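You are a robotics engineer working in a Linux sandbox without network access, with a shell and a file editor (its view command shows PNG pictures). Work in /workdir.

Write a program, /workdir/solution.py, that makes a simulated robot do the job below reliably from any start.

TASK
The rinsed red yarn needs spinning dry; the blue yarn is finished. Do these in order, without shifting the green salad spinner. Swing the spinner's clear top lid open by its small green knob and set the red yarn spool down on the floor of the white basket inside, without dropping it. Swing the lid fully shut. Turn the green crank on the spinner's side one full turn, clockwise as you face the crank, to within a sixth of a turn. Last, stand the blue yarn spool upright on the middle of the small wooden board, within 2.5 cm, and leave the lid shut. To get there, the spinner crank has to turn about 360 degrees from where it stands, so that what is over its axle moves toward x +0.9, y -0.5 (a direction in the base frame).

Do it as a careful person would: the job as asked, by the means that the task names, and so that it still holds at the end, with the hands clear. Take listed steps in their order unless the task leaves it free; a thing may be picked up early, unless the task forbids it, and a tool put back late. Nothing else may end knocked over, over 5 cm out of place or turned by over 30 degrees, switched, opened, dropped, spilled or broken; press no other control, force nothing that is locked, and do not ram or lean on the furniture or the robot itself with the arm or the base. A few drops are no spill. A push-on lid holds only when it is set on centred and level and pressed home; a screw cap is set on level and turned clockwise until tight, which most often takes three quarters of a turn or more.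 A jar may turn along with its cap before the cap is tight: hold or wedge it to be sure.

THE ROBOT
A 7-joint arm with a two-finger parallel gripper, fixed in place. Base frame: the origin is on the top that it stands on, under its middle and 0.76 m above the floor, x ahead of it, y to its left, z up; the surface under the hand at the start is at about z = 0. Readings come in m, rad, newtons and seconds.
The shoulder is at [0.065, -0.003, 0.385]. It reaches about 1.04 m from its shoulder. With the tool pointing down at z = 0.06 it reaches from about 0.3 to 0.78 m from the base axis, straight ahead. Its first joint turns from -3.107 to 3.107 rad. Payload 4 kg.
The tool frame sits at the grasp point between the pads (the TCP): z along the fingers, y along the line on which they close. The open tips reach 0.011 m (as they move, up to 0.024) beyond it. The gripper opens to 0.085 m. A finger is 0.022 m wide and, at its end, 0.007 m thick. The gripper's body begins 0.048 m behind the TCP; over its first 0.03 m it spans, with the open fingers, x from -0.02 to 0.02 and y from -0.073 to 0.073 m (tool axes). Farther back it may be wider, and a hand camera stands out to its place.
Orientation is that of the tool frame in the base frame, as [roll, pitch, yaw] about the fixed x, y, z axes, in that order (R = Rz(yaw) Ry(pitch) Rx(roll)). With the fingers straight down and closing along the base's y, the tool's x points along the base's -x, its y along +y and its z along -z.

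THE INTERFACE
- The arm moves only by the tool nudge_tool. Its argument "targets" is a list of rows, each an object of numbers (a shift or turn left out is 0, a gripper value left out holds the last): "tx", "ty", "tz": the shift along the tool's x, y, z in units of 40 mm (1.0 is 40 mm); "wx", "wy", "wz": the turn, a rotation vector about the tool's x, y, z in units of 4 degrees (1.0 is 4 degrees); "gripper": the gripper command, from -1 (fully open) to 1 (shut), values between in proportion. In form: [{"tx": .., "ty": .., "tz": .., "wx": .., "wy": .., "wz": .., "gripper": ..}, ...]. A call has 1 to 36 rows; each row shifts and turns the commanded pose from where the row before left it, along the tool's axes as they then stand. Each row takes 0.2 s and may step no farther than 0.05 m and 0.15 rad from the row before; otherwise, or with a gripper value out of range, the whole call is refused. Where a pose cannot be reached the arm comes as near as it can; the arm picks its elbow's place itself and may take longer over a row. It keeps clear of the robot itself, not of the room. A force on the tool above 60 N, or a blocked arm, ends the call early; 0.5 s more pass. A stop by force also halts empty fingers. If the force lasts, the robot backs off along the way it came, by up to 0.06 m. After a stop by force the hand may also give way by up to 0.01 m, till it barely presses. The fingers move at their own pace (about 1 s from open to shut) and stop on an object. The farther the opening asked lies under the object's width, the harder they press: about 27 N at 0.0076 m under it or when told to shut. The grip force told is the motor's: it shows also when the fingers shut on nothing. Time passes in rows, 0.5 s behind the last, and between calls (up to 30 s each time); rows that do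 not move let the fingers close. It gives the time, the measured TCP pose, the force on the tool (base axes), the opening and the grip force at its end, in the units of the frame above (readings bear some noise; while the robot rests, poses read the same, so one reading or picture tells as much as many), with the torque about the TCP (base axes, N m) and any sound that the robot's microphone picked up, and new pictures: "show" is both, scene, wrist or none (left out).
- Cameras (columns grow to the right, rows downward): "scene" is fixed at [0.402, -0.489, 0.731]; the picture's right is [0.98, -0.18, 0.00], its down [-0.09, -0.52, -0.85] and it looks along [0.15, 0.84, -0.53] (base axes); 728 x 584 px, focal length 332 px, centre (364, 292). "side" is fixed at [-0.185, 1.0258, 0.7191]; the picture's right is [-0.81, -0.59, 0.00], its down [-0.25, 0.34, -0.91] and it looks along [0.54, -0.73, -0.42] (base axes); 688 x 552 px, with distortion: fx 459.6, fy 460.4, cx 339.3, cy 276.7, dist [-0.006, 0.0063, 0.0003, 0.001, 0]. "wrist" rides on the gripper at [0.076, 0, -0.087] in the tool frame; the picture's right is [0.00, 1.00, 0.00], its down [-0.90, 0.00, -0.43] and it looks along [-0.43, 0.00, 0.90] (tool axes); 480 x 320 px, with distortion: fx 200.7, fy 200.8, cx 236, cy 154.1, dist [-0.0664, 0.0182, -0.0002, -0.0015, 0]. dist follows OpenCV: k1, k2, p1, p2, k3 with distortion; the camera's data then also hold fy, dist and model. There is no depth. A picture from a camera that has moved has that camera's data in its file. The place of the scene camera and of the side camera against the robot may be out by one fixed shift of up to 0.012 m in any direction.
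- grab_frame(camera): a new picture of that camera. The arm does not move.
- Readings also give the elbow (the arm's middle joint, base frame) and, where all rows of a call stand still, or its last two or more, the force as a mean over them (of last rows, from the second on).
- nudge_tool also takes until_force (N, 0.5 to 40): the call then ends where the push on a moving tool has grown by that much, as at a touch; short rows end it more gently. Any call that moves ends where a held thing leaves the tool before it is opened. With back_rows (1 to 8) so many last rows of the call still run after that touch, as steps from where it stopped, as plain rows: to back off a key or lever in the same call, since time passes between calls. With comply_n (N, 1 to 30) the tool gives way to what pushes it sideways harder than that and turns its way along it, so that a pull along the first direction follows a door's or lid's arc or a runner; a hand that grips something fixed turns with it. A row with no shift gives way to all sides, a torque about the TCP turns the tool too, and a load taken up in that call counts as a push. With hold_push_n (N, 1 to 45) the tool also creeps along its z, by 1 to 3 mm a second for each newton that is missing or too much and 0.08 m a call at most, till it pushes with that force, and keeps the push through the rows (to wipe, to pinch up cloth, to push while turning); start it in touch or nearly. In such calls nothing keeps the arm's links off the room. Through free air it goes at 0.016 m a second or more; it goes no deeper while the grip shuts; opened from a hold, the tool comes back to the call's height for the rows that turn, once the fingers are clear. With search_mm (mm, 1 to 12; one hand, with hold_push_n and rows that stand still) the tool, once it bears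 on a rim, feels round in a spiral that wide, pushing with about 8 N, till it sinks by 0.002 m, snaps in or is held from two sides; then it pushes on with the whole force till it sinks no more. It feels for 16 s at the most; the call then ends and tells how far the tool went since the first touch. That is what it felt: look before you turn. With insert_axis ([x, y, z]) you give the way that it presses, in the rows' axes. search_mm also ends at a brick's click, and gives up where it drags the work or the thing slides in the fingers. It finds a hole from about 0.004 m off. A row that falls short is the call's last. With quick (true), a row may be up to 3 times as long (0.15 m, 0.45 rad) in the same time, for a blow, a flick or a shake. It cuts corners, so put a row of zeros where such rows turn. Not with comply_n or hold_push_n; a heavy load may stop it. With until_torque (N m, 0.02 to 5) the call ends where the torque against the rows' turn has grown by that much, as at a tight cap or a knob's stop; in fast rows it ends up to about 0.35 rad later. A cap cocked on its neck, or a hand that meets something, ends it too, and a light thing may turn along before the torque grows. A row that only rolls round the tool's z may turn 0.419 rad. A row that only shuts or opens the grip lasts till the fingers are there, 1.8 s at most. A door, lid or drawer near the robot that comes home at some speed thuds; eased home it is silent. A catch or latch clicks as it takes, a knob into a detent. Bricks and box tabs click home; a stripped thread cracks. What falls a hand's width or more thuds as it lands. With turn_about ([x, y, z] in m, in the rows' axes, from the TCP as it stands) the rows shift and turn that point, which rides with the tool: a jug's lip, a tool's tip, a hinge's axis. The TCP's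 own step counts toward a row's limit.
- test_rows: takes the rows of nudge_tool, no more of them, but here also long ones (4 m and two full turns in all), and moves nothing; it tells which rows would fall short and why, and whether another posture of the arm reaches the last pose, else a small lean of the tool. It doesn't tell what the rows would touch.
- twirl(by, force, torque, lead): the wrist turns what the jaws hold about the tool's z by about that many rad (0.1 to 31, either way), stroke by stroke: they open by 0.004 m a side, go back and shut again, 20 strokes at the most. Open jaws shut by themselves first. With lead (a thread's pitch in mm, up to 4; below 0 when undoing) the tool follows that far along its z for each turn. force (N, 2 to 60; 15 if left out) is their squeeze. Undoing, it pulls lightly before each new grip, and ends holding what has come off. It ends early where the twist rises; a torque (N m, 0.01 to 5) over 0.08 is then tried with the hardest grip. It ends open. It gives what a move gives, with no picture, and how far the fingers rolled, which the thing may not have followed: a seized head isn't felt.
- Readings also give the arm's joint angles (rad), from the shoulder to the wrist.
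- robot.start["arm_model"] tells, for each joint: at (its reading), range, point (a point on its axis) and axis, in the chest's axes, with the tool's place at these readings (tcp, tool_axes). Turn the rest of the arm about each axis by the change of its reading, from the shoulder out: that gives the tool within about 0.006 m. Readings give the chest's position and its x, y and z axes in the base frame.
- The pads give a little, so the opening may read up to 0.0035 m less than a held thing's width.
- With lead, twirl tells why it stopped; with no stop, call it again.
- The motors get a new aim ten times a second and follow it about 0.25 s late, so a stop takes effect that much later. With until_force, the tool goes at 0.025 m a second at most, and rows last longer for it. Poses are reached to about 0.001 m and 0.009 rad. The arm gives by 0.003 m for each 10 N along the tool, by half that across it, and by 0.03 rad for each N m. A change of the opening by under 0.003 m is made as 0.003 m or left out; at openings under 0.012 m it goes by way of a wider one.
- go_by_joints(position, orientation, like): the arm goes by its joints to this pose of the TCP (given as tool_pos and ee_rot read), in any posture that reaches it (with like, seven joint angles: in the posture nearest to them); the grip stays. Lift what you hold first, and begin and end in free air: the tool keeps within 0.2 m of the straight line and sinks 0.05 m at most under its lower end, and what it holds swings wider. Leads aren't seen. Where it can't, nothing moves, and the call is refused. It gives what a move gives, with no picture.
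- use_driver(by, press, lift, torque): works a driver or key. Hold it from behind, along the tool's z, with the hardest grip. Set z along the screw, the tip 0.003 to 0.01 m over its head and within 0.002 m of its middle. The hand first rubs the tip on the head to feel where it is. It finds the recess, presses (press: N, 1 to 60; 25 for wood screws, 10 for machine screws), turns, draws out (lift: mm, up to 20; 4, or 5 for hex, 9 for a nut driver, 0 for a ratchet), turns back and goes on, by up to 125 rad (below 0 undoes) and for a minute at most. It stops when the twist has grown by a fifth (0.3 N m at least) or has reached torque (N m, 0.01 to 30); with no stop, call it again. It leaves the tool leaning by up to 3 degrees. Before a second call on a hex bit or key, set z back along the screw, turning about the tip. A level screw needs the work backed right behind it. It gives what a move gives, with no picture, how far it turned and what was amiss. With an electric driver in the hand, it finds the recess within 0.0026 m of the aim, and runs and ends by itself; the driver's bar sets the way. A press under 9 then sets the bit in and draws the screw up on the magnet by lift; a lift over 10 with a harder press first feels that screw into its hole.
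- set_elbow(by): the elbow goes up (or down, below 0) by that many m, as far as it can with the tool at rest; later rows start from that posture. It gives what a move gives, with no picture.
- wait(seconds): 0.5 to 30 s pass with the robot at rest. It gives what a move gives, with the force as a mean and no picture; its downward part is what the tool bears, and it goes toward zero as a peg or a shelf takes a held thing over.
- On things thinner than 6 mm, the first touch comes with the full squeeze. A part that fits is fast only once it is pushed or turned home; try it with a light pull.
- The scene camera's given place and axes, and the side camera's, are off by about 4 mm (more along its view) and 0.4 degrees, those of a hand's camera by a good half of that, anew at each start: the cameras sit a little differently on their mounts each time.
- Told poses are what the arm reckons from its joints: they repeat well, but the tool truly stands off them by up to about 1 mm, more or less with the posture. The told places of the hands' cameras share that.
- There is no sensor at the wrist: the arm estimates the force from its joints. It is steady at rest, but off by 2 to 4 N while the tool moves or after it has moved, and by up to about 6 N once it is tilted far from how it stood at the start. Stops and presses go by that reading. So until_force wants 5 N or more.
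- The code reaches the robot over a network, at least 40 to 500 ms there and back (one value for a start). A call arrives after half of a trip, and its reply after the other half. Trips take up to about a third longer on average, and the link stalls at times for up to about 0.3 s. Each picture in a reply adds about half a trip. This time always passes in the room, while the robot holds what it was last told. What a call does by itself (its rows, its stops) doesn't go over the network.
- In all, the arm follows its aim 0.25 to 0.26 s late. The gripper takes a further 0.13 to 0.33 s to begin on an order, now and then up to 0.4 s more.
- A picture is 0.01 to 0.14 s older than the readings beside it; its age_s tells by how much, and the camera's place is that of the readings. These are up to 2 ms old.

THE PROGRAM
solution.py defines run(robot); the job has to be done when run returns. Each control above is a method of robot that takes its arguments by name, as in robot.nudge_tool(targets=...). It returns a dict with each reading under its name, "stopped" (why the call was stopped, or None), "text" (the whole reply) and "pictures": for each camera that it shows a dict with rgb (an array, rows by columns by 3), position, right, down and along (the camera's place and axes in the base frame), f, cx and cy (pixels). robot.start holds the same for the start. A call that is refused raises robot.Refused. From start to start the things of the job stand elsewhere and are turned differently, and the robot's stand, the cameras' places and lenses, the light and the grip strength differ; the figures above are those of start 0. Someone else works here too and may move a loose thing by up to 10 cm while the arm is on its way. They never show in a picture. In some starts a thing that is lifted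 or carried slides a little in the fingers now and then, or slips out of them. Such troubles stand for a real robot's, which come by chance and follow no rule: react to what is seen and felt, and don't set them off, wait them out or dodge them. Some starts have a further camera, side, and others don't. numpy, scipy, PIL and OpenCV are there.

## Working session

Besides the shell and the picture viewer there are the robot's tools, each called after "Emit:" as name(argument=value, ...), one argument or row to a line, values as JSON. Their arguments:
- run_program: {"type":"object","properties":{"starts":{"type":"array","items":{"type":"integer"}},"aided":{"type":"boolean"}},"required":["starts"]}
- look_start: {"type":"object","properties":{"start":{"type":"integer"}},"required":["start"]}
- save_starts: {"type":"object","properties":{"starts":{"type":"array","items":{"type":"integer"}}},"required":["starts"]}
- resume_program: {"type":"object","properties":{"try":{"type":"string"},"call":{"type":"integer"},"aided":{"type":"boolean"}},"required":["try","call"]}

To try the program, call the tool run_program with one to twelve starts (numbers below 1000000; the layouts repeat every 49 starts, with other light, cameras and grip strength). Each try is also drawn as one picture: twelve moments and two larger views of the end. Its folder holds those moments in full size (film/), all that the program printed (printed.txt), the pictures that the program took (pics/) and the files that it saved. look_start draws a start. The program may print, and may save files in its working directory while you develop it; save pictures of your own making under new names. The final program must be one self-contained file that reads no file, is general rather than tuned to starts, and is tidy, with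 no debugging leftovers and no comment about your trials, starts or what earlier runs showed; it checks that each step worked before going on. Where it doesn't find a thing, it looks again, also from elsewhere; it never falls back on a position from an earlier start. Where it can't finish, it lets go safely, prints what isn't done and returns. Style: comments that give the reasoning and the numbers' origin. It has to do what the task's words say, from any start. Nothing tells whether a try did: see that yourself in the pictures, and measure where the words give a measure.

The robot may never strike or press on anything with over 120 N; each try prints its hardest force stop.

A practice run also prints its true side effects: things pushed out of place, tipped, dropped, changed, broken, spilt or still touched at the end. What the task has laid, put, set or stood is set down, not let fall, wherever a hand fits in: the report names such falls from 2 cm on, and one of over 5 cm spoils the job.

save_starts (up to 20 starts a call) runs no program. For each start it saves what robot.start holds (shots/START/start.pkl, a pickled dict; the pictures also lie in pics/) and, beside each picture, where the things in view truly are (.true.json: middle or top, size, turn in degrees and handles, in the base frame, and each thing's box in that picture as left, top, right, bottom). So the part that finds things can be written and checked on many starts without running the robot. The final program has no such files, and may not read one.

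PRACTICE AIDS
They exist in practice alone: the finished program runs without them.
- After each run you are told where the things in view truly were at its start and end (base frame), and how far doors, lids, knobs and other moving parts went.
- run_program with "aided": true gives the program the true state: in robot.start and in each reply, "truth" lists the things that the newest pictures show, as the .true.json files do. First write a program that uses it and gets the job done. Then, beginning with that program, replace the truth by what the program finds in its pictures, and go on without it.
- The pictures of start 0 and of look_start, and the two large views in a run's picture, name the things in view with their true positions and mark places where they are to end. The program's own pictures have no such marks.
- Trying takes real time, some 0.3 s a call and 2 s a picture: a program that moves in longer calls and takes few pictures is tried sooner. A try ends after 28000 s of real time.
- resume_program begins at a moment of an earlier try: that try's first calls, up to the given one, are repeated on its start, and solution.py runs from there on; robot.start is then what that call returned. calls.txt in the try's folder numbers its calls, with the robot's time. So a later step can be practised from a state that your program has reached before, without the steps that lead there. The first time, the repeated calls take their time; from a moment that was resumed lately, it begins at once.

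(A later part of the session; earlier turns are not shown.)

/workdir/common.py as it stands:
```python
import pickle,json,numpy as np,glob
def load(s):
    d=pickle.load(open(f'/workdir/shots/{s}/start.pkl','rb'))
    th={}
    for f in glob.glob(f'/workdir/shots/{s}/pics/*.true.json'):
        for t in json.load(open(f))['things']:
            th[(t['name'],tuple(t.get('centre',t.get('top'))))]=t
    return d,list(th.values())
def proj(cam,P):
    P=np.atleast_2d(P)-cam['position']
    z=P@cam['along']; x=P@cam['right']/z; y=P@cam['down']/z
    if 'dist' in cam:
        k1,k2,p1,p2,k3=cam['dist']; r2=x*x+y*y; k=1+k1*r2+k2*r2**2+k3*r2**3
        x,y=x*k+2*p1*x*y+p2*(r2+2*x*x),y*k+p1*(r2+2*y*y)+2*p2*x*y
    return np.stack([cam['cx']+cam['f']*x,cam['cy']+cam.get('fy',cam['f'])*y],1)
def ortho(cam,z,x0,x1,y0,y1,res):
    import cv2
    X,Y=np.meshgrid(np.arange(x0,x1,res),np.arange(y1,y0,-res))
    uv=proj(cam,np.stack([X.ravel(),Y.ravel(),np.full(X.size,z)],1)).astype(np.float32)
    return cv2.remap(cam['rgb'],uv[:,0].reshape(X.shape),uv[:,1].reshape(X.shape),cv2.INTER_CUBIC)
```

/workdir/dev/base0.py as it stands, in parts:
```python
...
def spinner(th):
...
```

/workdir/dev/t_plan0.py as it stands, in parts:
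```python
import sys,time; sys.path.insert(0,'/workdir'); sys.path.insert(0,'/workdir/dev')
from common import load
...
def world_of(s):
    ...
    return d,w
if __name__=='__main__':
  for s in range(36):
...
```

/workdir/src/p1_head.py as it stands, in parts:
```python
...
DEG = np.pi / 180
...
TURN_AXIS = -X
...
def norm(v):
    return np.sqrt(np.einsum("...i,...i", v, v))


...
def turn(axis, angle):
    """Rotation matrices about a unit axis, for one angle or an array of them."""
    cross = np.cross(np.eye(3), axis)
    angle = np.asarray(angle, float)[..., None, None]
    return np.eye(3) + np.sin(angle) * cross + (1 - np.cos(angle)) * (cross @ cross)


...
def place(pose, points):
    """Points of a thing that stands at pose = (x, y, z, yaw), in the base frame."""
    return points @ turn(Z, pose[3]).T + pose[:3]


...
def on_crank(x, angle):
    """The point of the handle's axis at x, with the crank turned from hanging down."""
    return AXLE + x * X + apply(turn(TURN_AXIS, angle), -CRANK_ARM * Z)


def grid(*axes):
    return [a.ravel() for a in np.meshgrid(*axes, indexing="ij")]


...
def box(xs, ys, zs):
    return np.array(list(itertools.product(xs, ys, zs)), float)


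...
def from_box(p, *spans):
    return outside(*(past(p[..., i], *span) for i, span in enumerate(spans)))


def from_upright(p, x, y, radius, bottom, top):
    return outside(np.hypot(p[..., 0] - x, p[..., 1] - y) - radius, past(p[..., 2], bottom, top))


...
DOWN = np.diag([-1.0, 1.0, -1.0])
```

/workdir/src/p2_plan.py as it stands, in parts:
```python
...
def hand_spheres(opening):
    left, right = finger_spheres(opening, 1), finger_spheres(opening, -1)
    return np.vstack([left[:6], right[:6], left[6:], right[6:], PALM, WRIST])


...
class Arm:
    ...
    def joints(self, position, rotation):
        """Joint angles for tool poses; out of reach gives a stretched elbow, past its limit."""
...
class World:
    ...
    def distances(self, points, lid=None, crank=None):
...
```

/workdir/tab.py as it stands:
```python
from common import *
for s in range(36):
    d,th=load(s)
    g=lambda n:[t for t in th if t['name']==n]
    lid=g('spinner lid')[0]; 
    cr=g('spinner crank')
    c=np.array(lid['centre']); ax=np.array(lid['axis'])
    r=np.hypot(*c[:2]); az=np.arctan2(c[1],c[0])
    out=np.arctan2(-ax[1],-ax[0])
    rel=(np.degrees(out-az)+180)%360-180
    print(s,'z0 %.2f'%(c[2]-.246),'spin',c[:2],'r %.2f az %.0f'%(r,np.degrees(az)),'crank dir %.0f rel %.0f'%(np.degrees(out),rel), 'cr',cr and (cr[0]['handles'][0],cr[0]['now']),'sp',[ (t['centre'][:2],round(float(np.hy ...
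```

```bash
cd /workdir && cat dev/e3.py dev/e4.py && python -c "
import pickle
d=pickle.load(open('shots/0/start.pkl','rb'))
for k,v in d.items():
    if k=='pictures':
        for n,c in v.items(): print(n,{a:(b if a!='rgb' else b.shape) for a,b in c.items()})
    else: print(k,v)
" && cat shots/0/pics/000_side.true.json | head -c 3000; python tab.py | head -50
```

```text
def run(robot):
    h=H(robot)
    c,X,Y=spinner(robot.start['truth'])
    def st():
        print('   ',[(t['name'][-5:],t.get('now'),t.get('pivot'),t.get('axis')) for t in h.d['truth'] if t['name'] in('spinner crank','spinner lid')])
    ax=c+.192*X+.094*UP
    hp=lambda a: ax+rot(-X,np.radians(a))@(-.065*UP)
    z=unit(-UP-.2*X)
    R=[R for R in (frame(z,Y),frame(z,-Y)) if R[:,0]@X>0][0]
    def cp(a,b,back=.005):
        Rb=rot(-X,np.radians(b))@R
        return (hp(a)-back*Rb[:,2],Rb)
    h.go([(hp(0)+.4*UP,R)])
    h.go([(hp(0)-.12*z,R)])
    h.grip(.04)
    h.go([cp(0,-20)],step=.015)
    for a in range(0,360,40):
        h.grip(.017)
        h.go([cp(a+d,-20+d) for d in np.linspace(0,40,9)[1:]])
        h.grip(.036)
        h.go([cp(a+40,20-d) for d in np.linspace(0,40,9)[1:]],show='wrist');st()
    h.go([(hp(0)-.12*z,R),(hp(0)+.4*UP-.03*z,R)],show='wrist')
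    pv=c+.1355*Y+.244*UP; P=c-.089*Y+.268*UP
    R0=[Q for Q in (frame(-UP,X),frame(-UP,-X)) if Q[:,0]@Y<0][0]
    def lp(a,back=.012):
        Rb=rot(-X,np.radians(a*20/95))@R0
        return (pv+rot(-X,np.radians(a))@(P-pv)-back*Rb[:,2],Rb)
    h.go([lp(0,.15)],show='wrist')
    h.grip(.05)
    h.go([lp(0)],step=.015)
    h.grip(.02,show='wrist')
    for a0,a1 in ((0,30),(30,60),(60,80),(80,94)):
        h.go([lp(a) for a in np.linspace(a0,a1,8)[1:]],show='both');st()
    a0=94
    for a1 in (90,86,82,78,74):
        h.grip(.05,show='wrist');st()
        h.take(robot.wait(seconds=2));h.grip(.02)
        if h.d['opening']<.022: break
        h.go([lp(a) for a in np.linspace(a0,a1,3)[1:]],show='wrist');st();a0=a1
def run(robot):
    h=H(robot)
    c,X,Y=spinner(robot.start['truth'])
    ax=c+.192*X+.094*UP
    hp=lambda a: ax+rot(-X,np.radians(a))@(-.065*UP)
    z=unit(-UP-.2*X)
    R=[R for R in (frame(z,Y),frame(z,-Y)) if R[:,0]@X>0][0]
    def cp(a,b,back=.005):
        Rb=rot(-X,np.radians(b))@R
        return (hp(a)-back*Rb[:,2],Rb)
    h.go([(hp(0)+.4*UP,R)])
    h.go([(hp(0)-.12*z,R)])
    h.grip(.04)
    h.go([cp(0,-20)],step=.015)
    for a in range(0,160,40):
        h.grip(.017)
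        h.go([cp(a+d,-20+d) for d in np.linspace(0,40,9)[1:]])
        h.take(robot.wait(seconds=1)); h.log('wait')
        h.grip(.036)
        h.take(robot.wait(seconds=1)); h.log('wait')
        h.go([cp(a+40,20-d) for d in np.linspace(0,40,9)[1:]])
    p,R=h.cp,h.cR
    h.go([(p-.08*R[:,2],R)])
    h.go([(p+.3*UP,R)],step=.048)
    h.go([(p+.3*UP,R)],step=.048)
    h.go([(p+.3*UP+.2*X,R)],step=.048)
    h.go([(p+.3*UP+.2*X,R)],step=.048)
    h.go([(p+.3*UP,R)],step=.048)
    h.go([(p+.3*UP,R)],step=.048)
    h.go([(p+.3*UP,R@rot(UP,1))],turn=.14)
    h.go([(p+.3*UP,R@rot(UP,1))],turn=.14)
    h.go([(p+.3*UP,R)],turn=.14)
    h.go([(p+.3*UP,R)],turn=.14)
    print(robot.test_rows(targets=h.rows([(p+.3*UP+X,R)],.2,1))['text'])
    print(robot.test_rows(targets=h.rows([(p+.3*UP+X,R)],.2,1)))
    print(robot.test_rows(targets=[{'wz':20}]*4)['text'])
    print(robot.test_rows(targets=[{'wz':-20}]*4)['text'])
    print(robot.test_rows(targets=h.rows([(np.array([0,.17,.3]),R)],.1,1))['text'])
    print(h.d.keys())
stopped None
text t: 0.0
tool_pos: [0.2588, 0.2732, 0.6142]
ee_rot: [-3.141, 0.0, 3.141]
ft_force: [0.0, 0.0, 0.0]
wrist_torque: [0.0, 0.0, 0.0]
opening: 0.0853
finger_force: 0.1
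joint angles: [1.009, 0.112, 0.086, 1.066, -0.01, 1.965, 2.215]
elbow: [0.0899, 0.037, 0.8029]
chest position: [-0.0001, -0.0, 0.385]
chest axes: [[1.0, -0.0004, 0.0], [0.0004, 1.0, 0.0], [0.0, 0.0, 1.0]]
t 0.0
tool_pos [0.2588, 0.2732, 0.6142]
ee_rot [-3.141, 0.0, 3.141]
ft_force [0.0, 0.0, 0.0]
wrist_torque [0.0, 0.0, 0.0]
opening 0.0853
finger_force 0.1
joint angles [1.009, 0.112, 0.086, 1.066, -0.01, 1.965, 2.215]
elbow [0.0899, 0.037, 0.8029]
chest position [-0.0001, -0.0, 0.385]
chest axes [[1.0, -0.0004, 0.0], [0.0004, 1.0, 0.0], [0.0, 0.0, 1.0]]
scene {'position': array([ 0.402, -0.489,  0.731]), 'right': array([ 0.9843, -0.1765,  0.    ]), 'down': array([-0.0931, -0.5189, -0.8497]), 'along': array([ 0.15  ,  0.8364, -0.5272]), 'f': 332.1, 'cx': 364.0, 'cy': 292.0, 'age_s': 0.032, 'rgb': (584, 728, 3)}
wrist {'position': array([0.1826, 0.2742, 0.7006]), 'right': array([-1.e-04,  1.e+00,  3.e-04]), 'down': array([9.025e-01, 1.000e-04, 4.307e-01]), 'along': array([ 4.307e-01,  3.000e-04, -9.025e-01]), 'f': 200.7, 'cx': 236.0, 'cy': 154.1, 'fy': 200.8, 'dist': array([-0.0664,  0.0182, -0.0002, -0.0015,  0.    ]), 'model': 'radial', 'age_s': 0.023, 'rgb': (320, 480, 3)}
side {'position': array([-0.185 ,  1.0258,  0.7191]), 'right': array([-0.8058, -0.5922,  0.    ]), 'down': array([-0.2506,  0.341 , -0.906 ]), 'along': array([ 0.5366, -0.7301, -0.4232]), 'f': 459.6, 'cx': 339.3, 'cy': 276.7, 'fy': 460.4, 'dist': array([-0.006 ,  0.0063,  0.0003,  0.001 ,  0.    ]), 'model': 'radial', 'age_s': 0.029, 'rgb': (552, 688, 3)}
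arm_model {'at': [1.00845, 0.111, 0.08604, 1.06552, -0.0103, 1.96489, 2.2143], 'range': [[-3.05433, 3.05433], [-2.19911, 2.19911], [-3.05433, 3.05433], [0.03491, 2.53073], [-3.05433, 3.05433], [-2.04204, 2.04204], [-3.05433, 3.05433]], 'point': [[0.06, 0.0, -0.1283], [0.0645, -0.0029, 0.0], [0.0824, 0.0135, 0.2091], [0.0897, 0.037, 0.4181], [0.2001, 0.1948, 0.4982], [0.2587, 0.2731, 0.5389], [0.2586, 0.2733, 0.3715]], 'axis': [[0.0, 0.0, 1.0], [-0.846, 0.5331, 0.0], [-0.0591, -0.0938, -0.9938], [-0.7974, 0.6034, -0.0095], [-0.5541, -0.7384, -0.3844], [-0.7998, 0.6003, -0.0001], [-0.0003, -0.0003, 1.0]], 'slides': [False, False, False, False, False, False, False], 'tcp': [0.2586, 0.2733, 0.2294], 'tool_axes': [[-1.0, 0.0004, -0.0003], [0.0004, 1.0, 0.0003], [0.0003, 0.0003, -1.0]]}
{"time_s": 0.0, "things": [{"name": "spinner lid", "centre": [0.546, 0.037, 0.246], "handles": [[0.47, 0.078, 0.262]], "moves": "turns", "axis": [0.47, 0.88, 0.0], "pivot": [0.668, -0.028, 0.244], "now": -0.0, "shut_open": [0.0, 95.0], "box": [295, 224, 384, 258]}, {"name": "yarn spool", "centre": [0.399, 0.273, 0.045], "size": [0.06, 0.06, 0.09], "yaw": 175.0, "tilt": 0, "foot_top_z": [0.0, 0.09], "box": [319, 333, 343, 377]}, {"name": "spinner basket", "top": [0.549, 0.036, 0.119], "size": [0.15, 0.15], "yaw": -118.0}, {"name": "spinner crank", "centre": [0.467, -0.118, 0.045], "handles": [[0.461, -0.13, 0.029]], "moves": "turns", "axis": [0.47, 0.88, 0.0], "pivot": [0.482, -0.09, 0.094], "now": -0.0, "shut_open": [0.0, 360.0], "box": [381, 273, 402, 299]}, {"name": "yarn spool", "centre": [0.62, 0.41, 0.045], "size": [0.06, 0.06, 0.09], "yaw": -83.0, "tilt": 0, "foot_top_z": [0.0, 0.09], "box": [215, 329, 243, 371]}, {"name": "breakfast board", "centre": [0.22, 0.535, 0.006], "size": [0.11,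 0.18, 0.012], "yaw": 134.0, "tilt": 0, "foot_top_z": [0.0, 0.012], "box": [274, 441, 374, 500]}]}0 z0 0.00 spin [0.546 0.037] r 0.55 az 4 crank dir -118 rel -122 cr ([0.461, -0.13, 0.029], -0.0) sp [([0.399, 0.273], 0.48), ([0.62, 0.41], 0.74)] bd [([0.22, 0.535], 0.58)] ['scene', 'wrist', 'side'] set()
1 z0 0.00 spin [0.352 0.38 ] r 0.52 az 47 crank dir -161 rel 152 cr ([0.175, 0.315, 0.029], -0.0) sp [([0.616, 0.24], 0.66), ([0.389, -0.023], 0.39)] bd [([0.808, -0.026], 0.81)] ['scene', 'wrist', 'side'] set()
2 z0 0.00 spin [0.463 0.33 ] r 0.57 az 35 crank dir 126 rel 91 cr ([0.35, 0.48, 0.029], -0.0) sp [([0.751, 0.036], 0.75), ([0.365, -0.078], 0.37)] bd [([0.653, -0.274], 0.71)] ['scene', 'wrist', 'side'] set()
3 z0 0.00 spin [ 0.354 -0.113] r 0.37 az -18 crank dir 84 rel 102 cr ([0.37, 0.075, 0.029], -0.0) sp [([0.505, 0.184], 0.54), ([0.692, 0.109], 0.7)] bd [([0.66, 0.44], 0.79)] ['scene', 'wrist', 'side'] set()
4 z0 0.00 spin [0.585 0.172] r 0.61 az 16 crank dir 134 rel 118 cr ([0.452, 0.305, 0.029], -0.0) sp [([0.786, 0.107], 0.79), ([0.657, -0.217], 0.69)] bd [([0.886, 0.039], 0.89)] ['scene', 'wrist', 'side'] set()
5 z0 0.00 spin [0.493 0.268] r 0.56 az 29 crank dir -161 rel 170 cr ([0.316, 0.205, 0.029], -0.0) sp [([0.745, 0.134], 0.76), ([0.515, -0.119], 0.53)] bd [([0.824, -0.101], 0.83)] ['scene', 'wrist', 'side'] set()
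6 z0 0.30 spin [0.615 0.221] r 0.65 az 20 crank dir 3 rel -16 cr ([0.803, 0.235, 0.329], -0.0) sp [([0.659, 0.02], 0.66), ([0.374, -0.01], 0.37)] bd [([0.851, -0.227], 0.88)] ['scene', 'wrist', 'side'] {'salad spinner'}
7 z0 0.00 spin [0.443 0.219] r 0.49 az 26 crank dir 31 rel 5 cr ([0.602, 0.319, 0.029], -0.0) sp [([0.656, 0.099], 0.66), ([0.464, -0.181], 0.5)] bd [([0.735, -0.109], 0.74)] ['scene', 'wrist', 'side'] set()
8 z0 0.30 spin [0.594 0.347] r 0.69 az 30 crank dir -123 rel -153 cr ([0.494, 0.187, 0.329], -0.0) sp [([0.833, 0.031], 0.83), ([0.573, -0.071], 0.58)] bd [([0.806, -0.17], 0.82)] ['scene', 'wrist', 'side'] set()
9 z0 0.00 spin [0.437 0.186] r 0.47 az 23 crank dir -38 rel -61 cr ([0.586, 0.072, 0.029], -0.0) sp [([0.792, 0.129], 0.8), ([0.594, -0.195], 0.63)] bd [([0.824, -0.1], 0.83)] ['scene', 'wrist', 'side'] set()
10 z0 0.00 spin [ 0.61  -0.051] r 0.61 az -5 crank dir -23 rel -19 cr ([0.783, -0.123, 0.029], -0.0) sp [([0.697, -0.315], 0.76), ([0.371, -0.372], 0.53)] bd [([0.591, -0.518], 0.79)] ['scene', 'wrist', 'side'] set()
11 z0 0.00 spin [0.44  0.081] r 0.45 az 10 crank dir -29 rel -40 cr ([0.605, -0.009, 0.029], -0.0) sp [([0.504, 0.34], 0.61), ([0.805, 0.11], 0.81)] bd [([0.695, 0.531], 0.87)] ['scene', 'wrist', 'side'] set()
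12 z0 0.00 spin [0.449 0.19 ] r 0.49 az 23 crank dir 6 rel -17 cr ([0.636, 0.211, 0.029], -0.0) sp [([0.728, 0.011], 0.73), ([0.601, -0.151], 0.62)] bd [([0.885, -0.144], 0.9)] ['scene', 'wrist', 'side'] set()
13 z0 0.00 spin [0.672 0.175] r 0.69 az 15 crank dir 131 rel 117 cr ([0.546, 0.315, 0.029], -0.0) sp [([0.612, -0.083], 0.62), ([0.392, 0.066], 0.4)] bd [([0.363, -0.407], 0.55)] ['scene', 'wrist', 'side'] set()
14 z0 0.00 spin [0.732 0.342] r 0.81 az 25 crank dir -153 rel -178 cr ([0.565, 0.255, 0.029], -0.0) sp [([0.604, 0.023], 0.6), ([0.351, 0.222], 0.42)] bd [([0.374, -0.133], 0.4)] ['scene', 'wrist', 'side'] set()
15 z0 0.00 spin [0.426 0.016] r 0.43 az 2 crank dir 125 rel 123 cr ([0.315, 0.169, 0.029], -0.0) sp [([0.47, 0.331], 0.57), ([0.728, 0.297], 0.79)] bd [([0.517, 0.641], 0.82)] ['scene', 'wrist', 'side'] set()
16 z0 0.00 spin [0.53  0.163] r 0.55 az 17 crank dir 131 rel 114 cr ([0.403, 0.302, 0.029], -0.0) sp [([0.815, 0.195], 0.84), ([0.794, -0.131], 0.8)] bd [([0.891, 0.035], 0.89)] ['scene', 'wrist', 'side'] set()
17 z0 0.00 spin [0.434 0.016] r 0.43 az 2 crank dir 25 rel 23 cr ([0.604, 0.098, 0.029], -0.0) sp [([0.672, -0.303], 0.74), ([0.297, -0.36], 0.47)] bd [([0.699, -0.464], 0.84)] ['scene', 'wrist', 'side'] set()
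18 z0 0.00 spin [0.533 0.086] r 0.54 az 9 crank dir 64 rel 55 cr ([0.613, 0.257, 0.029], -0.0) sp [([0.721, -0.028], 0.72), ([0.525, -0.33], 0.62)] bd [([0.885, -0.004], 0.89)] ['scene', 'wrist', 'side'] set()
19 z0 0.00 spin [0.482 0.013] r 0.48 az 2 crank dir -11 rel -13 cr ([0.667, -0.021, 0.029], -0.0) sp [([0.44, 0.43], 0.62), ([0.731, 0.191], 0.76)] bd [([0.558, 0.513], 0.76)] ['scene', 'wrist', 'side'] set()
20 z0 0.00 spin [0.48 0.06] r 0.48 az 7 crank dir 56 rel 49 cr ([0.583, 0.217, 0.029], -0.0) sp [([0.747, -0.08], 0.75), ([0.686, -0.168], 0.71)] bd [([0.888, 0.013], 0.89)] ['scene', 'wrist', 'side'] set()
21 z0 0.00 spin [0.551 0.083] r 0.56 az 9 crank dir 41 rel 33 cr ([0.69, 0.209, 0.029], -0.0) sp [([0.866, 0.015], 0.87), ([0.617, -0.287], 0.68)] bd [([0.879, -0.172], 0.9)] ['scene', 'wrist', 'side'] set()
22 z0 0.00 spin [0.438 0.101] r 0.45 az 13 crank dir 30 rel 17 cr ([0.6, 0.197, 0.029], -0.0) sp [([0.503, 0.491], 0.7), ([0.782, 0.28], 0.83)] bd [([0.631, 0.6], 0.87)] ['scene', 'wrist', 'side'] set()
23 z0 0.00 spin [0.341 0.129] r 0.36 az 21 crank dir 154 rel 133 cr ([0.171, 0.208, 0.029], -0.0) sp [([0.654, 0.002], 0.65), ([0.521, -0.241], 0.57)] bd [([0.89, -0.008], 0.89)] ['scene', 'wrist', 'side'] set()
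24 z0 0.00 spin [0.569 0.293] r 0.64 az 27 crank dir -175 rel 157 cr ([0.382, 0.275, 0.029], -0.0) sp [([0.805, 0.128], 0.82), ([0.696, -0.036], 0.7)] bd [([0.919, 0.006], 0.92)] ['scene', 'wrist', 'side'] set()
25 z0 0.00 spin [0.465 0.645] r 0.80 az 54 crank dir -161 rel 144 cr ([0.288, 0.581, 0.029], -0.0) sp [([0.531, 0.396], 0.66), ([0.364, 0.324], 0.49)] bd [([0.678, 0.145], 0.69)] ['scene', 'wrist', 'side'] set()
26 z0 0.00 spin [0.657 0.297] r 0.72 az 24 crank dir -177 rel 159 cr ([0.469, 0.284, 0.029], -0.0) sp [([0.769, 0.051], 0.77), ([0.386, -0.02], 0.39)] bd [([0.719, -0.273], 0.77)] ['scene', 'wrist', 'side'] set()
27 z0 0.00 spin [0.409 0.154] r 0.44 az 21 crank dir 95 rel 74 cr ([0.39, 0.341, 0.029], -0.0) sp [([0.638, 0.253], 0.69), ([0.715, -0.126], 0.73)] bd [([0.8, 0.174], 0.82)] ['scene', 'wrist', 'side'] set()
28 z0 0.00 spin [0.52 0.06] r 0.52 az 7 crank dir -43 rel -50 cr ([0.659, -0.066, 0.029], -0.0) sp [([0.412, 0.307], 0.51), ([0.699, 0.167], 0.72)] bd [([0.541, 0.61], 0.82)] ['scene', 'wrist', 'side'] set()
29 z0 0.00 spin [0.337 0.392] r 0.52 az 49 crank dir -61 rel -111 cr ([0.43, 0.229, 0.029], -0.0) sp [([0.078, 0.564], 0.57), ([0.443, 0.667], 0.8)] bd [([-0.021, 0.784], 0.78)] ['scene', 'wrist', 'side'] set()
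30 z0 0.00 spin [0.413 0.122] r 0.43 az 16 crank dir 37 rel 20 cr ([0.561, 0.238, 0.029], -0.0) sp [([0.494, 0.447], 0.67), ([0.762, 0.348], 0.84)] bd [([0.508, 0.631], 0.81)] ['scene', 'wrist', 'side'] set()
31 z0 0.00 spin [0.332 0.345] r 0.48 az 46 crank dir -37 rel -83 cr ([0.484, 0.233, 0.029], -0.0) sp [([0.151, 0.637], 0.65), ([0.445, 0.708], 0.84)] bd [([0.186, 0.826], 0.85)] ['scene', 'wrist', 'side'] set()
32 z0 0.00 spin [0.317 0.216] r 0.38 az 34 crank dir 163 rel 128 cr ([0.136, 0.269, 0.029], -0.0) sp [([0.63, 0.452], 0.78), ([0.675, 0.047], 0.68)] bd [([0.72, 0.297], 0.78)] ['scene', 'wrist', 'side'] set()
33 z0 0.00 spin [0.308 0.203] r 0.37 az 33 crank dir 106 rel 72 cr ([0.254, 0.383, 0.029], -0.0) sp [([0.607, 0.091], 0.61), ([0.531, -0.146], 0.55)] bd [([0.826, 0.078], 0.83)] ['scene', 'wrist', 'side'] set()
34 z0 0.00 spin [0.458 0.031] r 0.46 az 4 crank dir 17 rel 13 cr ([0.637, 0.089, 0.029], -0.0) sp [([0.695, 0.13], 0.71), ([0.749, -0.169], 0.77)] bd [([0.715, 0.28], 0.77)] ['scene', 'wrist', 'side'] set()
35 z0 0.00 spin [0.396 0.166] r 0.43 az 23 crank dir 123 rel 100 cr ([0.292, 0.323, 0.029], -0.0) sp [([0.697, 0.13], 0.71), ([0.507, -0.114], 0.52)] bd [([0.846, -0.079], 0.85)] ['scene', 'wrist', 'side'] set()
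```

View /workdir/start0/pics/000_side.png

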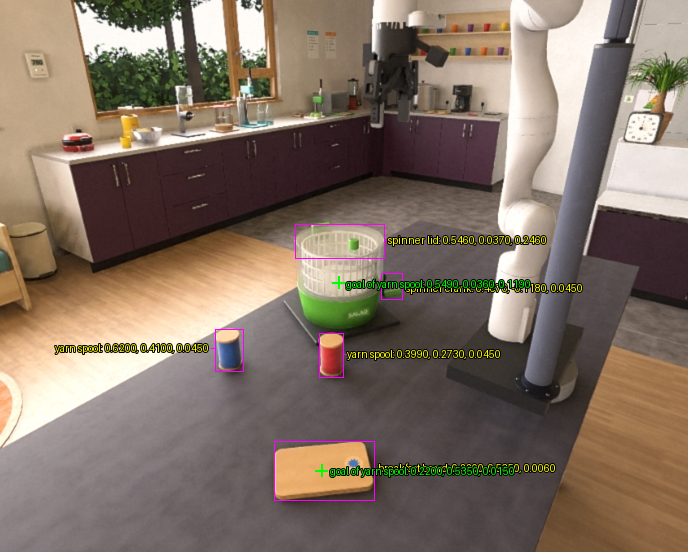

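View /workdir/runs/006_start2/film.png

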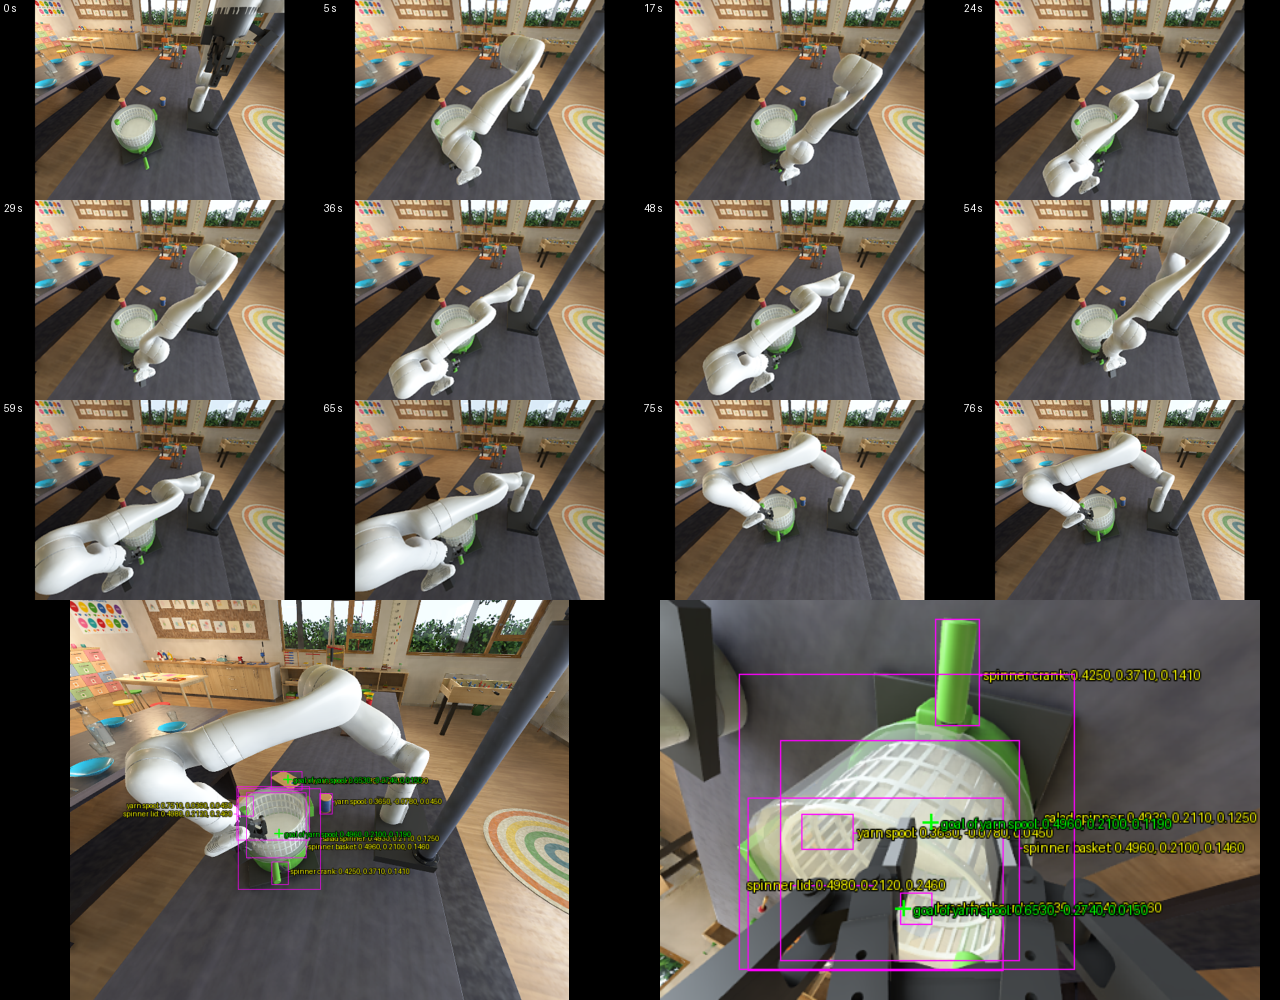

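```bash
cd /workdir && cat > dev/t_diag.py <<'EOF'
import sys; sys.path.insert(0,'/workdir/dev')
from t_plan0 import *
def gaps(w,q,opening,touch=(),skip=(),lid=None,crank=None):
    elbow,wrist,position,rotation=w.arm.links(q); hand=hand_spheres(opening); sh=w.arm.shoulder
    links=[elbow+s*(wrist-elbow) for s in (.8,.6,.4,.2,0)]+[elbow+s*(sh-elbow) for s in (.2,.4,.6)]
    points=np.concatenate([position[:,None]+hand[:,:3]@rotation.transpose(0,2,1),np.stack(links,1)],1)
    radii=np.r_[hand[:,3],[0.055,0.06,0.065,0.07,0.075,0.07,0.06,0.055]]
    f=w.distances(points,lid,crank); p=points-sh
    f["plate"]=from_box(p,(-0.15,0.062),(-0.14,0.22),(-0.32,-0.283)); f["mast"]=from_upright(p[:,:-3],-0.11,0.165,0.04,-0.3,0.8); f["column"]=from_upright(p[:,:len(hand)],0,0,0.07,-0.4,0.07)
    out={}
    for n,d in f.items():
        if n in skip: continue
        g=d-radii[:d.shape[1]]
        if n in touch: g[:,:12]=1
        out[n]=(g.min(1),g.argmin(1))
    sl=np.minimum(q-w.arm.LOW,w.arm.HIGH-q); out['joint']=(np.where(sl.min(1)>0,sl.min(1)*.1,-1),sl.argmin(1))
    a=norm(wrist[:,:2]-sh[:2])-.09; out['axis']=(a,0*sl.argmin(1))
    return out
def report(o,k): return sorted([(round(v[0][k]*1000,1),n,int(v[1][k])) for n,v in o.items()])[:4]
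if __name__=='__main__':
  for s in (6,10,23,32):
    d,w=world_of(s); del w.spools['red']; S=turn(Z,w.spinner[3]); print('start',s,w.spools['blue'].middle)
    for th in ((0,20,40,90,270,300,330) if s<20 else (0,200,230,260,290,320)):
        A,B,F,Xx,Bk=grid(np.arange(-50,91,5)*DEG,np.arange(-100,101,5)*DEG,[0,np.pi],[.185,.195,.208],[.014])
        Rt=S@turn(TURN_AXIS,B)@turn(Y,A)@turn(Z,np.pi+F)@DOWN
        P=place(w.spinner,on_crank(0,th*DEG)+Xx[:,None]*X)-Bk[:,None]*Rt[...,2]
        q=w.arm.joints(P,Rt); o=gaps(w,q,.034,skip=('handle',),crank=th*DEG)
        m=np.min([v[0] for v in o.values()],0); k=m.argmax()
        print(th,(m>0).sum(),np.round(np.array([A[k],B[k],F[k]])/DEG),Xx[k],report(o,k),q[k])
  print(len(hand_spheres(.03)))
EOF
python dev/t_diag.py
```

```text
start 6 [ 0.374 -0.01   0.345]
0 9 [-15. -45.   0.] 0.208 [(np.float64(2.7), 'table', 0), (np.float64(3.7), 'bowl', 43), (np.float64(17.1), 'crank', 28), (np.float64(22.7), 'gear', 43)] [ 0.015  1.119  0.511 -0.804  1.299  0.076]
20 37 [-15. -35.   0.] 0.208 [(np.float64(8.2), 'bowl', 43), (np.float64(9.2), 'table', 0), (np.float64(17.4), 'joint', 2), (np.float64(18.0), 'lid', 51)] [ 0.043  1.116  0.394 -0.606  1.368 -0.022]
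40 91 [-15. -45.   0.] 0.208 [(np.float64(17.9), 'table', 0), (np.float64(21.2), 'joint', 2), (np.float64(26.3), 'bowl', 43), (np.float64(29.1), 'crank', 22)] [-0.045  1.133  0.432 -0.801  1.388  0.071]
90 255 [-20. -45.   0.] 0.208 [(np.float64(31.7), 'crank', 22), (np.float64(32.7), 'bowl', 43), (np.float64(33.9), 'joint', 2), (np.float64(55.7), 'gear', 22)] [-0.075  1.01   0.559 -0.814  1.319  0.097]
270 3 [-45.  90.   0.] 0.208 [(np.float64(0.3), 'bowl', 43), (np.float64(1.5), 'joint', 2), (np.float64(13.0), 'mat', 30), (np.float64(16.7), 'crank', 22)] [ 0.784  1.458  0.235  1.578  1.511 -0.122]
300 0 [-10. -75.   0.] 0.208 [(np.float64(-3.2), 'gear', 43), (np.float64(1.8), 'blue', 55), (np.float64(2.2), 'bowl', 43), (np.float64(5.3), 'crank', 43)] [-0.025  1.34   0.349 -1.324  1.449  0.137]
330 2 [-10. -65.   0.] 0.208 [(np.float64(6.3), 'table', 14), (np.float64(6.6), 'blue', 55), (np.float64(7.2), 'joint', 2), (np.float64(8.0), 'bowl', 43)] [-0.032  1.326  0.292 -1.144  1.46   0.081]
start 10 [ 0.371 -0.372  0.045]
0 51 [  0. -25.   0.] 0.195 [(np.float64(8.2), 'gear', 43), (np.float64(9.1), 'bowl', 43), (np.float64(9.5), 'table', 1), (np.float64(14.9), 'joint', 2)] [-0.356  1.5    0.369 -0.456  1.279  0.08 ]
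20 101 [ -5. -20.   0.] 0.208 [(np.float64(14.8), 'table', 0), (np.float64(16.4), 'bowl', 43), (np.float64(20.7), 'gear', 43), (np.float64(28.8), 'crank', 28)] [-0.349  1.401  0.561 -0.386  1.096  0.087]
40 198 [ -5. -25.   0.] 0.208 [(np.float64(24.4), 'table', 0), (np.float64(28.4), 'bowl', 43), (np.float64(31.0), 'crank', 24), (np.float64(35.5), 'joint', 2)] [-0.414  1.395  0.575 -0.485  1.127  0.186]
90 446 [-10. -35.   0.] 0.208 [(np.float64(37.6), 'crank', 12), (np.float64(41.8), 'bowl', 43), (np.float64(56.5), 'joint', 2), (np.float64(57.5), 'gear', 22)] [-0.517  1.282  0.785 -0.724  1.066  0.41 ]
270 70 [-20.  25.   0.] 0.208 [(np.float64(14.6), 'joint', 2), (np.float64(16.0), 'bowl', 43), (np.float64(29.6), 'lid', 39), (np.float64(31.0), 'crank', 12)] [ 0.125  1.436  0.366  0.568  1.283 -0.607]
300 43 [-25.  35.   0.] 0.208 [(np.float64(10.6), 'bowl', 43), (np.float64(15.8), 'joint', 2), (np.float64(24.8), 'crank', 12), (np.float64(33.0), 'hinge', 50)] [ 0.181  1.525  0.378  0.774  1.267 -0.706]
330 28 [ -5. -55.   0.] 0.208 [(np.float64(9.8), 'table', 0), (np.float64(12.2), 'gear', 43), (np.float64(12.3), 'joint', 2), (np.float64(14.9), 'bowl', 43)] [-0.49   1.65   0.343 -1.013  1.313  0.401]
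start 23 [ 0.521 -0.241  0.045]
0 256 [ 10. -20.   0.] 0.185 [(np.float64(10.6), 'table', 1), (np.float64(11.6), 'plate', 29), (np.float64(14.6), 'gear', 43), (np.float64(16.7), 'bowl', 43)] [1.248 0.912 2.184 0.316 0.432 1.163]
200 1924 [ 60. -30. 180.] 0.208 [(np.float64(40.0), 'plate', 6), (np.float64(42.4), 'crank', 7), (np.float64(45.5), 'joint', 5), (np.float64(58.9), 'mast', 20)] [ 1.902  1.021  1.946  0.479  1.277 -2.465]
230 972 [ 45. -20. 180.] 0.195 [(np.float64(27.7), 'mast', 54), (np.float64(28.6), 'crank', 7), (np.float64(28.6), 'plate', 6), (np.float64(30.8), 'joint', 2)] [ 1.831  0.847  2.192  0.493  0.933 -2.602]
260 339 [ 10. -65.   0.] 0.185 [(np.float64(16.0), 'plate', 1), (np.float64(17.1), 'bowl', 43), (np.float64(17.2), 'crank', 12), (np.float64(28.1), 'gear', 43)] [1.217 1.179 1.727 0.091 1.376 1.513]
290 101 [ 10. -80.   0.] 0.185 [(np.float64(11.1), 'plate', 7), (np.float64(14.6), 'gear', 43), (np.float64(17.7), 'crank', 22), (np.float64(19.4), 'table', 21)] [1.212 1.456 1.455 0.087 1.629 1.56 ]
320 95 [ 10. -60.   0.] 0.185 [(np.float64(13.5), 'plate', 25), (np.float64(15.3), 'table', 1), (np.float64(17.2), 'crank', 22), (np.float64(19.3), 'gear', 43)] [1.215 1.269 1.649 0.099 1.279 1.496]
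start 32 [0.675 0.047 0.045]
0 782 [50. -5.  0.] 0.208 [(np.float64(13.4), 'plate', 30), (np.float64(14.5), 'table', 1), (np.float64(43.0), 'crank', 6), (np.float64(58.1), 'joint', 2)] [2.017 1.167 1.919 0.724 0.917 0.161]
200 2248 [ 75. -35. 180.] 0.208 [(np.float64(43.2), 'crank', 7), (np.float64(47.5), 'mast', 20), (np.float64(48.7), 'joint', 4), (np.float64(52.8), 'plate', 43)] [ 2.11   1.213  1.731  0.567  1.523 -2.407]
230 1695 [ 10. -20.   0.] 0.208 [(np.float64(28.5), 'plate', 0), (np.float64(30.0), 'mast', 54), (np.float64(31.7), 'joint', 2), (np.float64(35.1), 'bowl', 43)] [1.511 0.607 2.183 0.133 0.735 1.247]
260 179 [ 25. -30.   0.] 0.208 [(np.float64(4.3), 'plate', 7), (np.float64(41.6), 'crank', 0), (np.float64(46.8), 'joint', 2), (np.float64(49.3), 'mast', 54)] [1.696 0.849 2.032 0.254 0.919 1.044]
290 0 [ 45. -95.   0.] 0.185 [(np.float64(-9.7), 'plate', 7), (np.float64(-6.2), 'table', 42), (np.float64(12.3), 'joint', 4), (np.float64(20.1), 'crank', 6)] [1.752 1.641 1.233 0.324 1.887 1.717]
320 0 [ 80.  20. 180.] 0.208 [(np.float64(-0.7), 'mast', 49), (np.float64(-0.5), 'plate', 35), (np.float64(0.6), 'table', 43), (np.float64(15.5), 'joint', 5)] [2.279 1.508 1.672 0.629 1.376 2.765]
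50
```

```bash
cd /workdir && cat > dev/t_plate.py <<'EOF'
import sys; sys.path.insert(0,'/workdir/dev')
from t_plan0 import *
from common import proj
from PIL import Image
ims=[]
for s,c in [(32,'side'),(32,'scene'),(23,'side'),(23,'scene'),(6,'side'),(6,'scene')]:
    d,w=world_of(s); cam=d['pictures'][c]; ctr=np.array([.1,.15,.1])
    print(s,w.arm.shoulder,cam['position'])
    u=proj(cam,ctr)[0]; h=cam['f']*.33/((ctr-cam['position'])@cam['along']); k=300/h
    M=np.array([[k,0,300-k*u[0]],[0,k,300-k*u[1]]]); im=cv2.warpAffine(cam['rgb'],M,(600,600),flags=cv2.INTER_CUBIC)
    for q in proj(cam,box((-0.15,0.062),(-0.14,0.22),(-0.32,-0.283))+w.arm.shoulder)@M[:,:2].T+M[:,2]: cv2.circle(im,(int(q[0]),int(q[1])),3,(255,0,0),-1)
    ims.append(im)
Image.fromarray(np.vstack([np.hstack(ims[0::2]),np.hstack(ims[1::2])])).save('pics/a.png')
EOF
python dev/t_plate.py
```

```text
32 [ 0.06  -0.     0.385] [1.066 0.911 0.599]
32 [ 0.06  -0.     0.385] [0.057 0.642 0.73 ]
23 [0.06  0.    0.385] [1.258 0.634 0.693]
23 [0.06  0.    0.385] [0.223 0.491 0.729]
6 [ 0.06  -0.     0.385] [ 0.132 -0.752  0.924]
6 [ 0.06  -0.     0.385] [ 0.4   -0.641  1.029]
```

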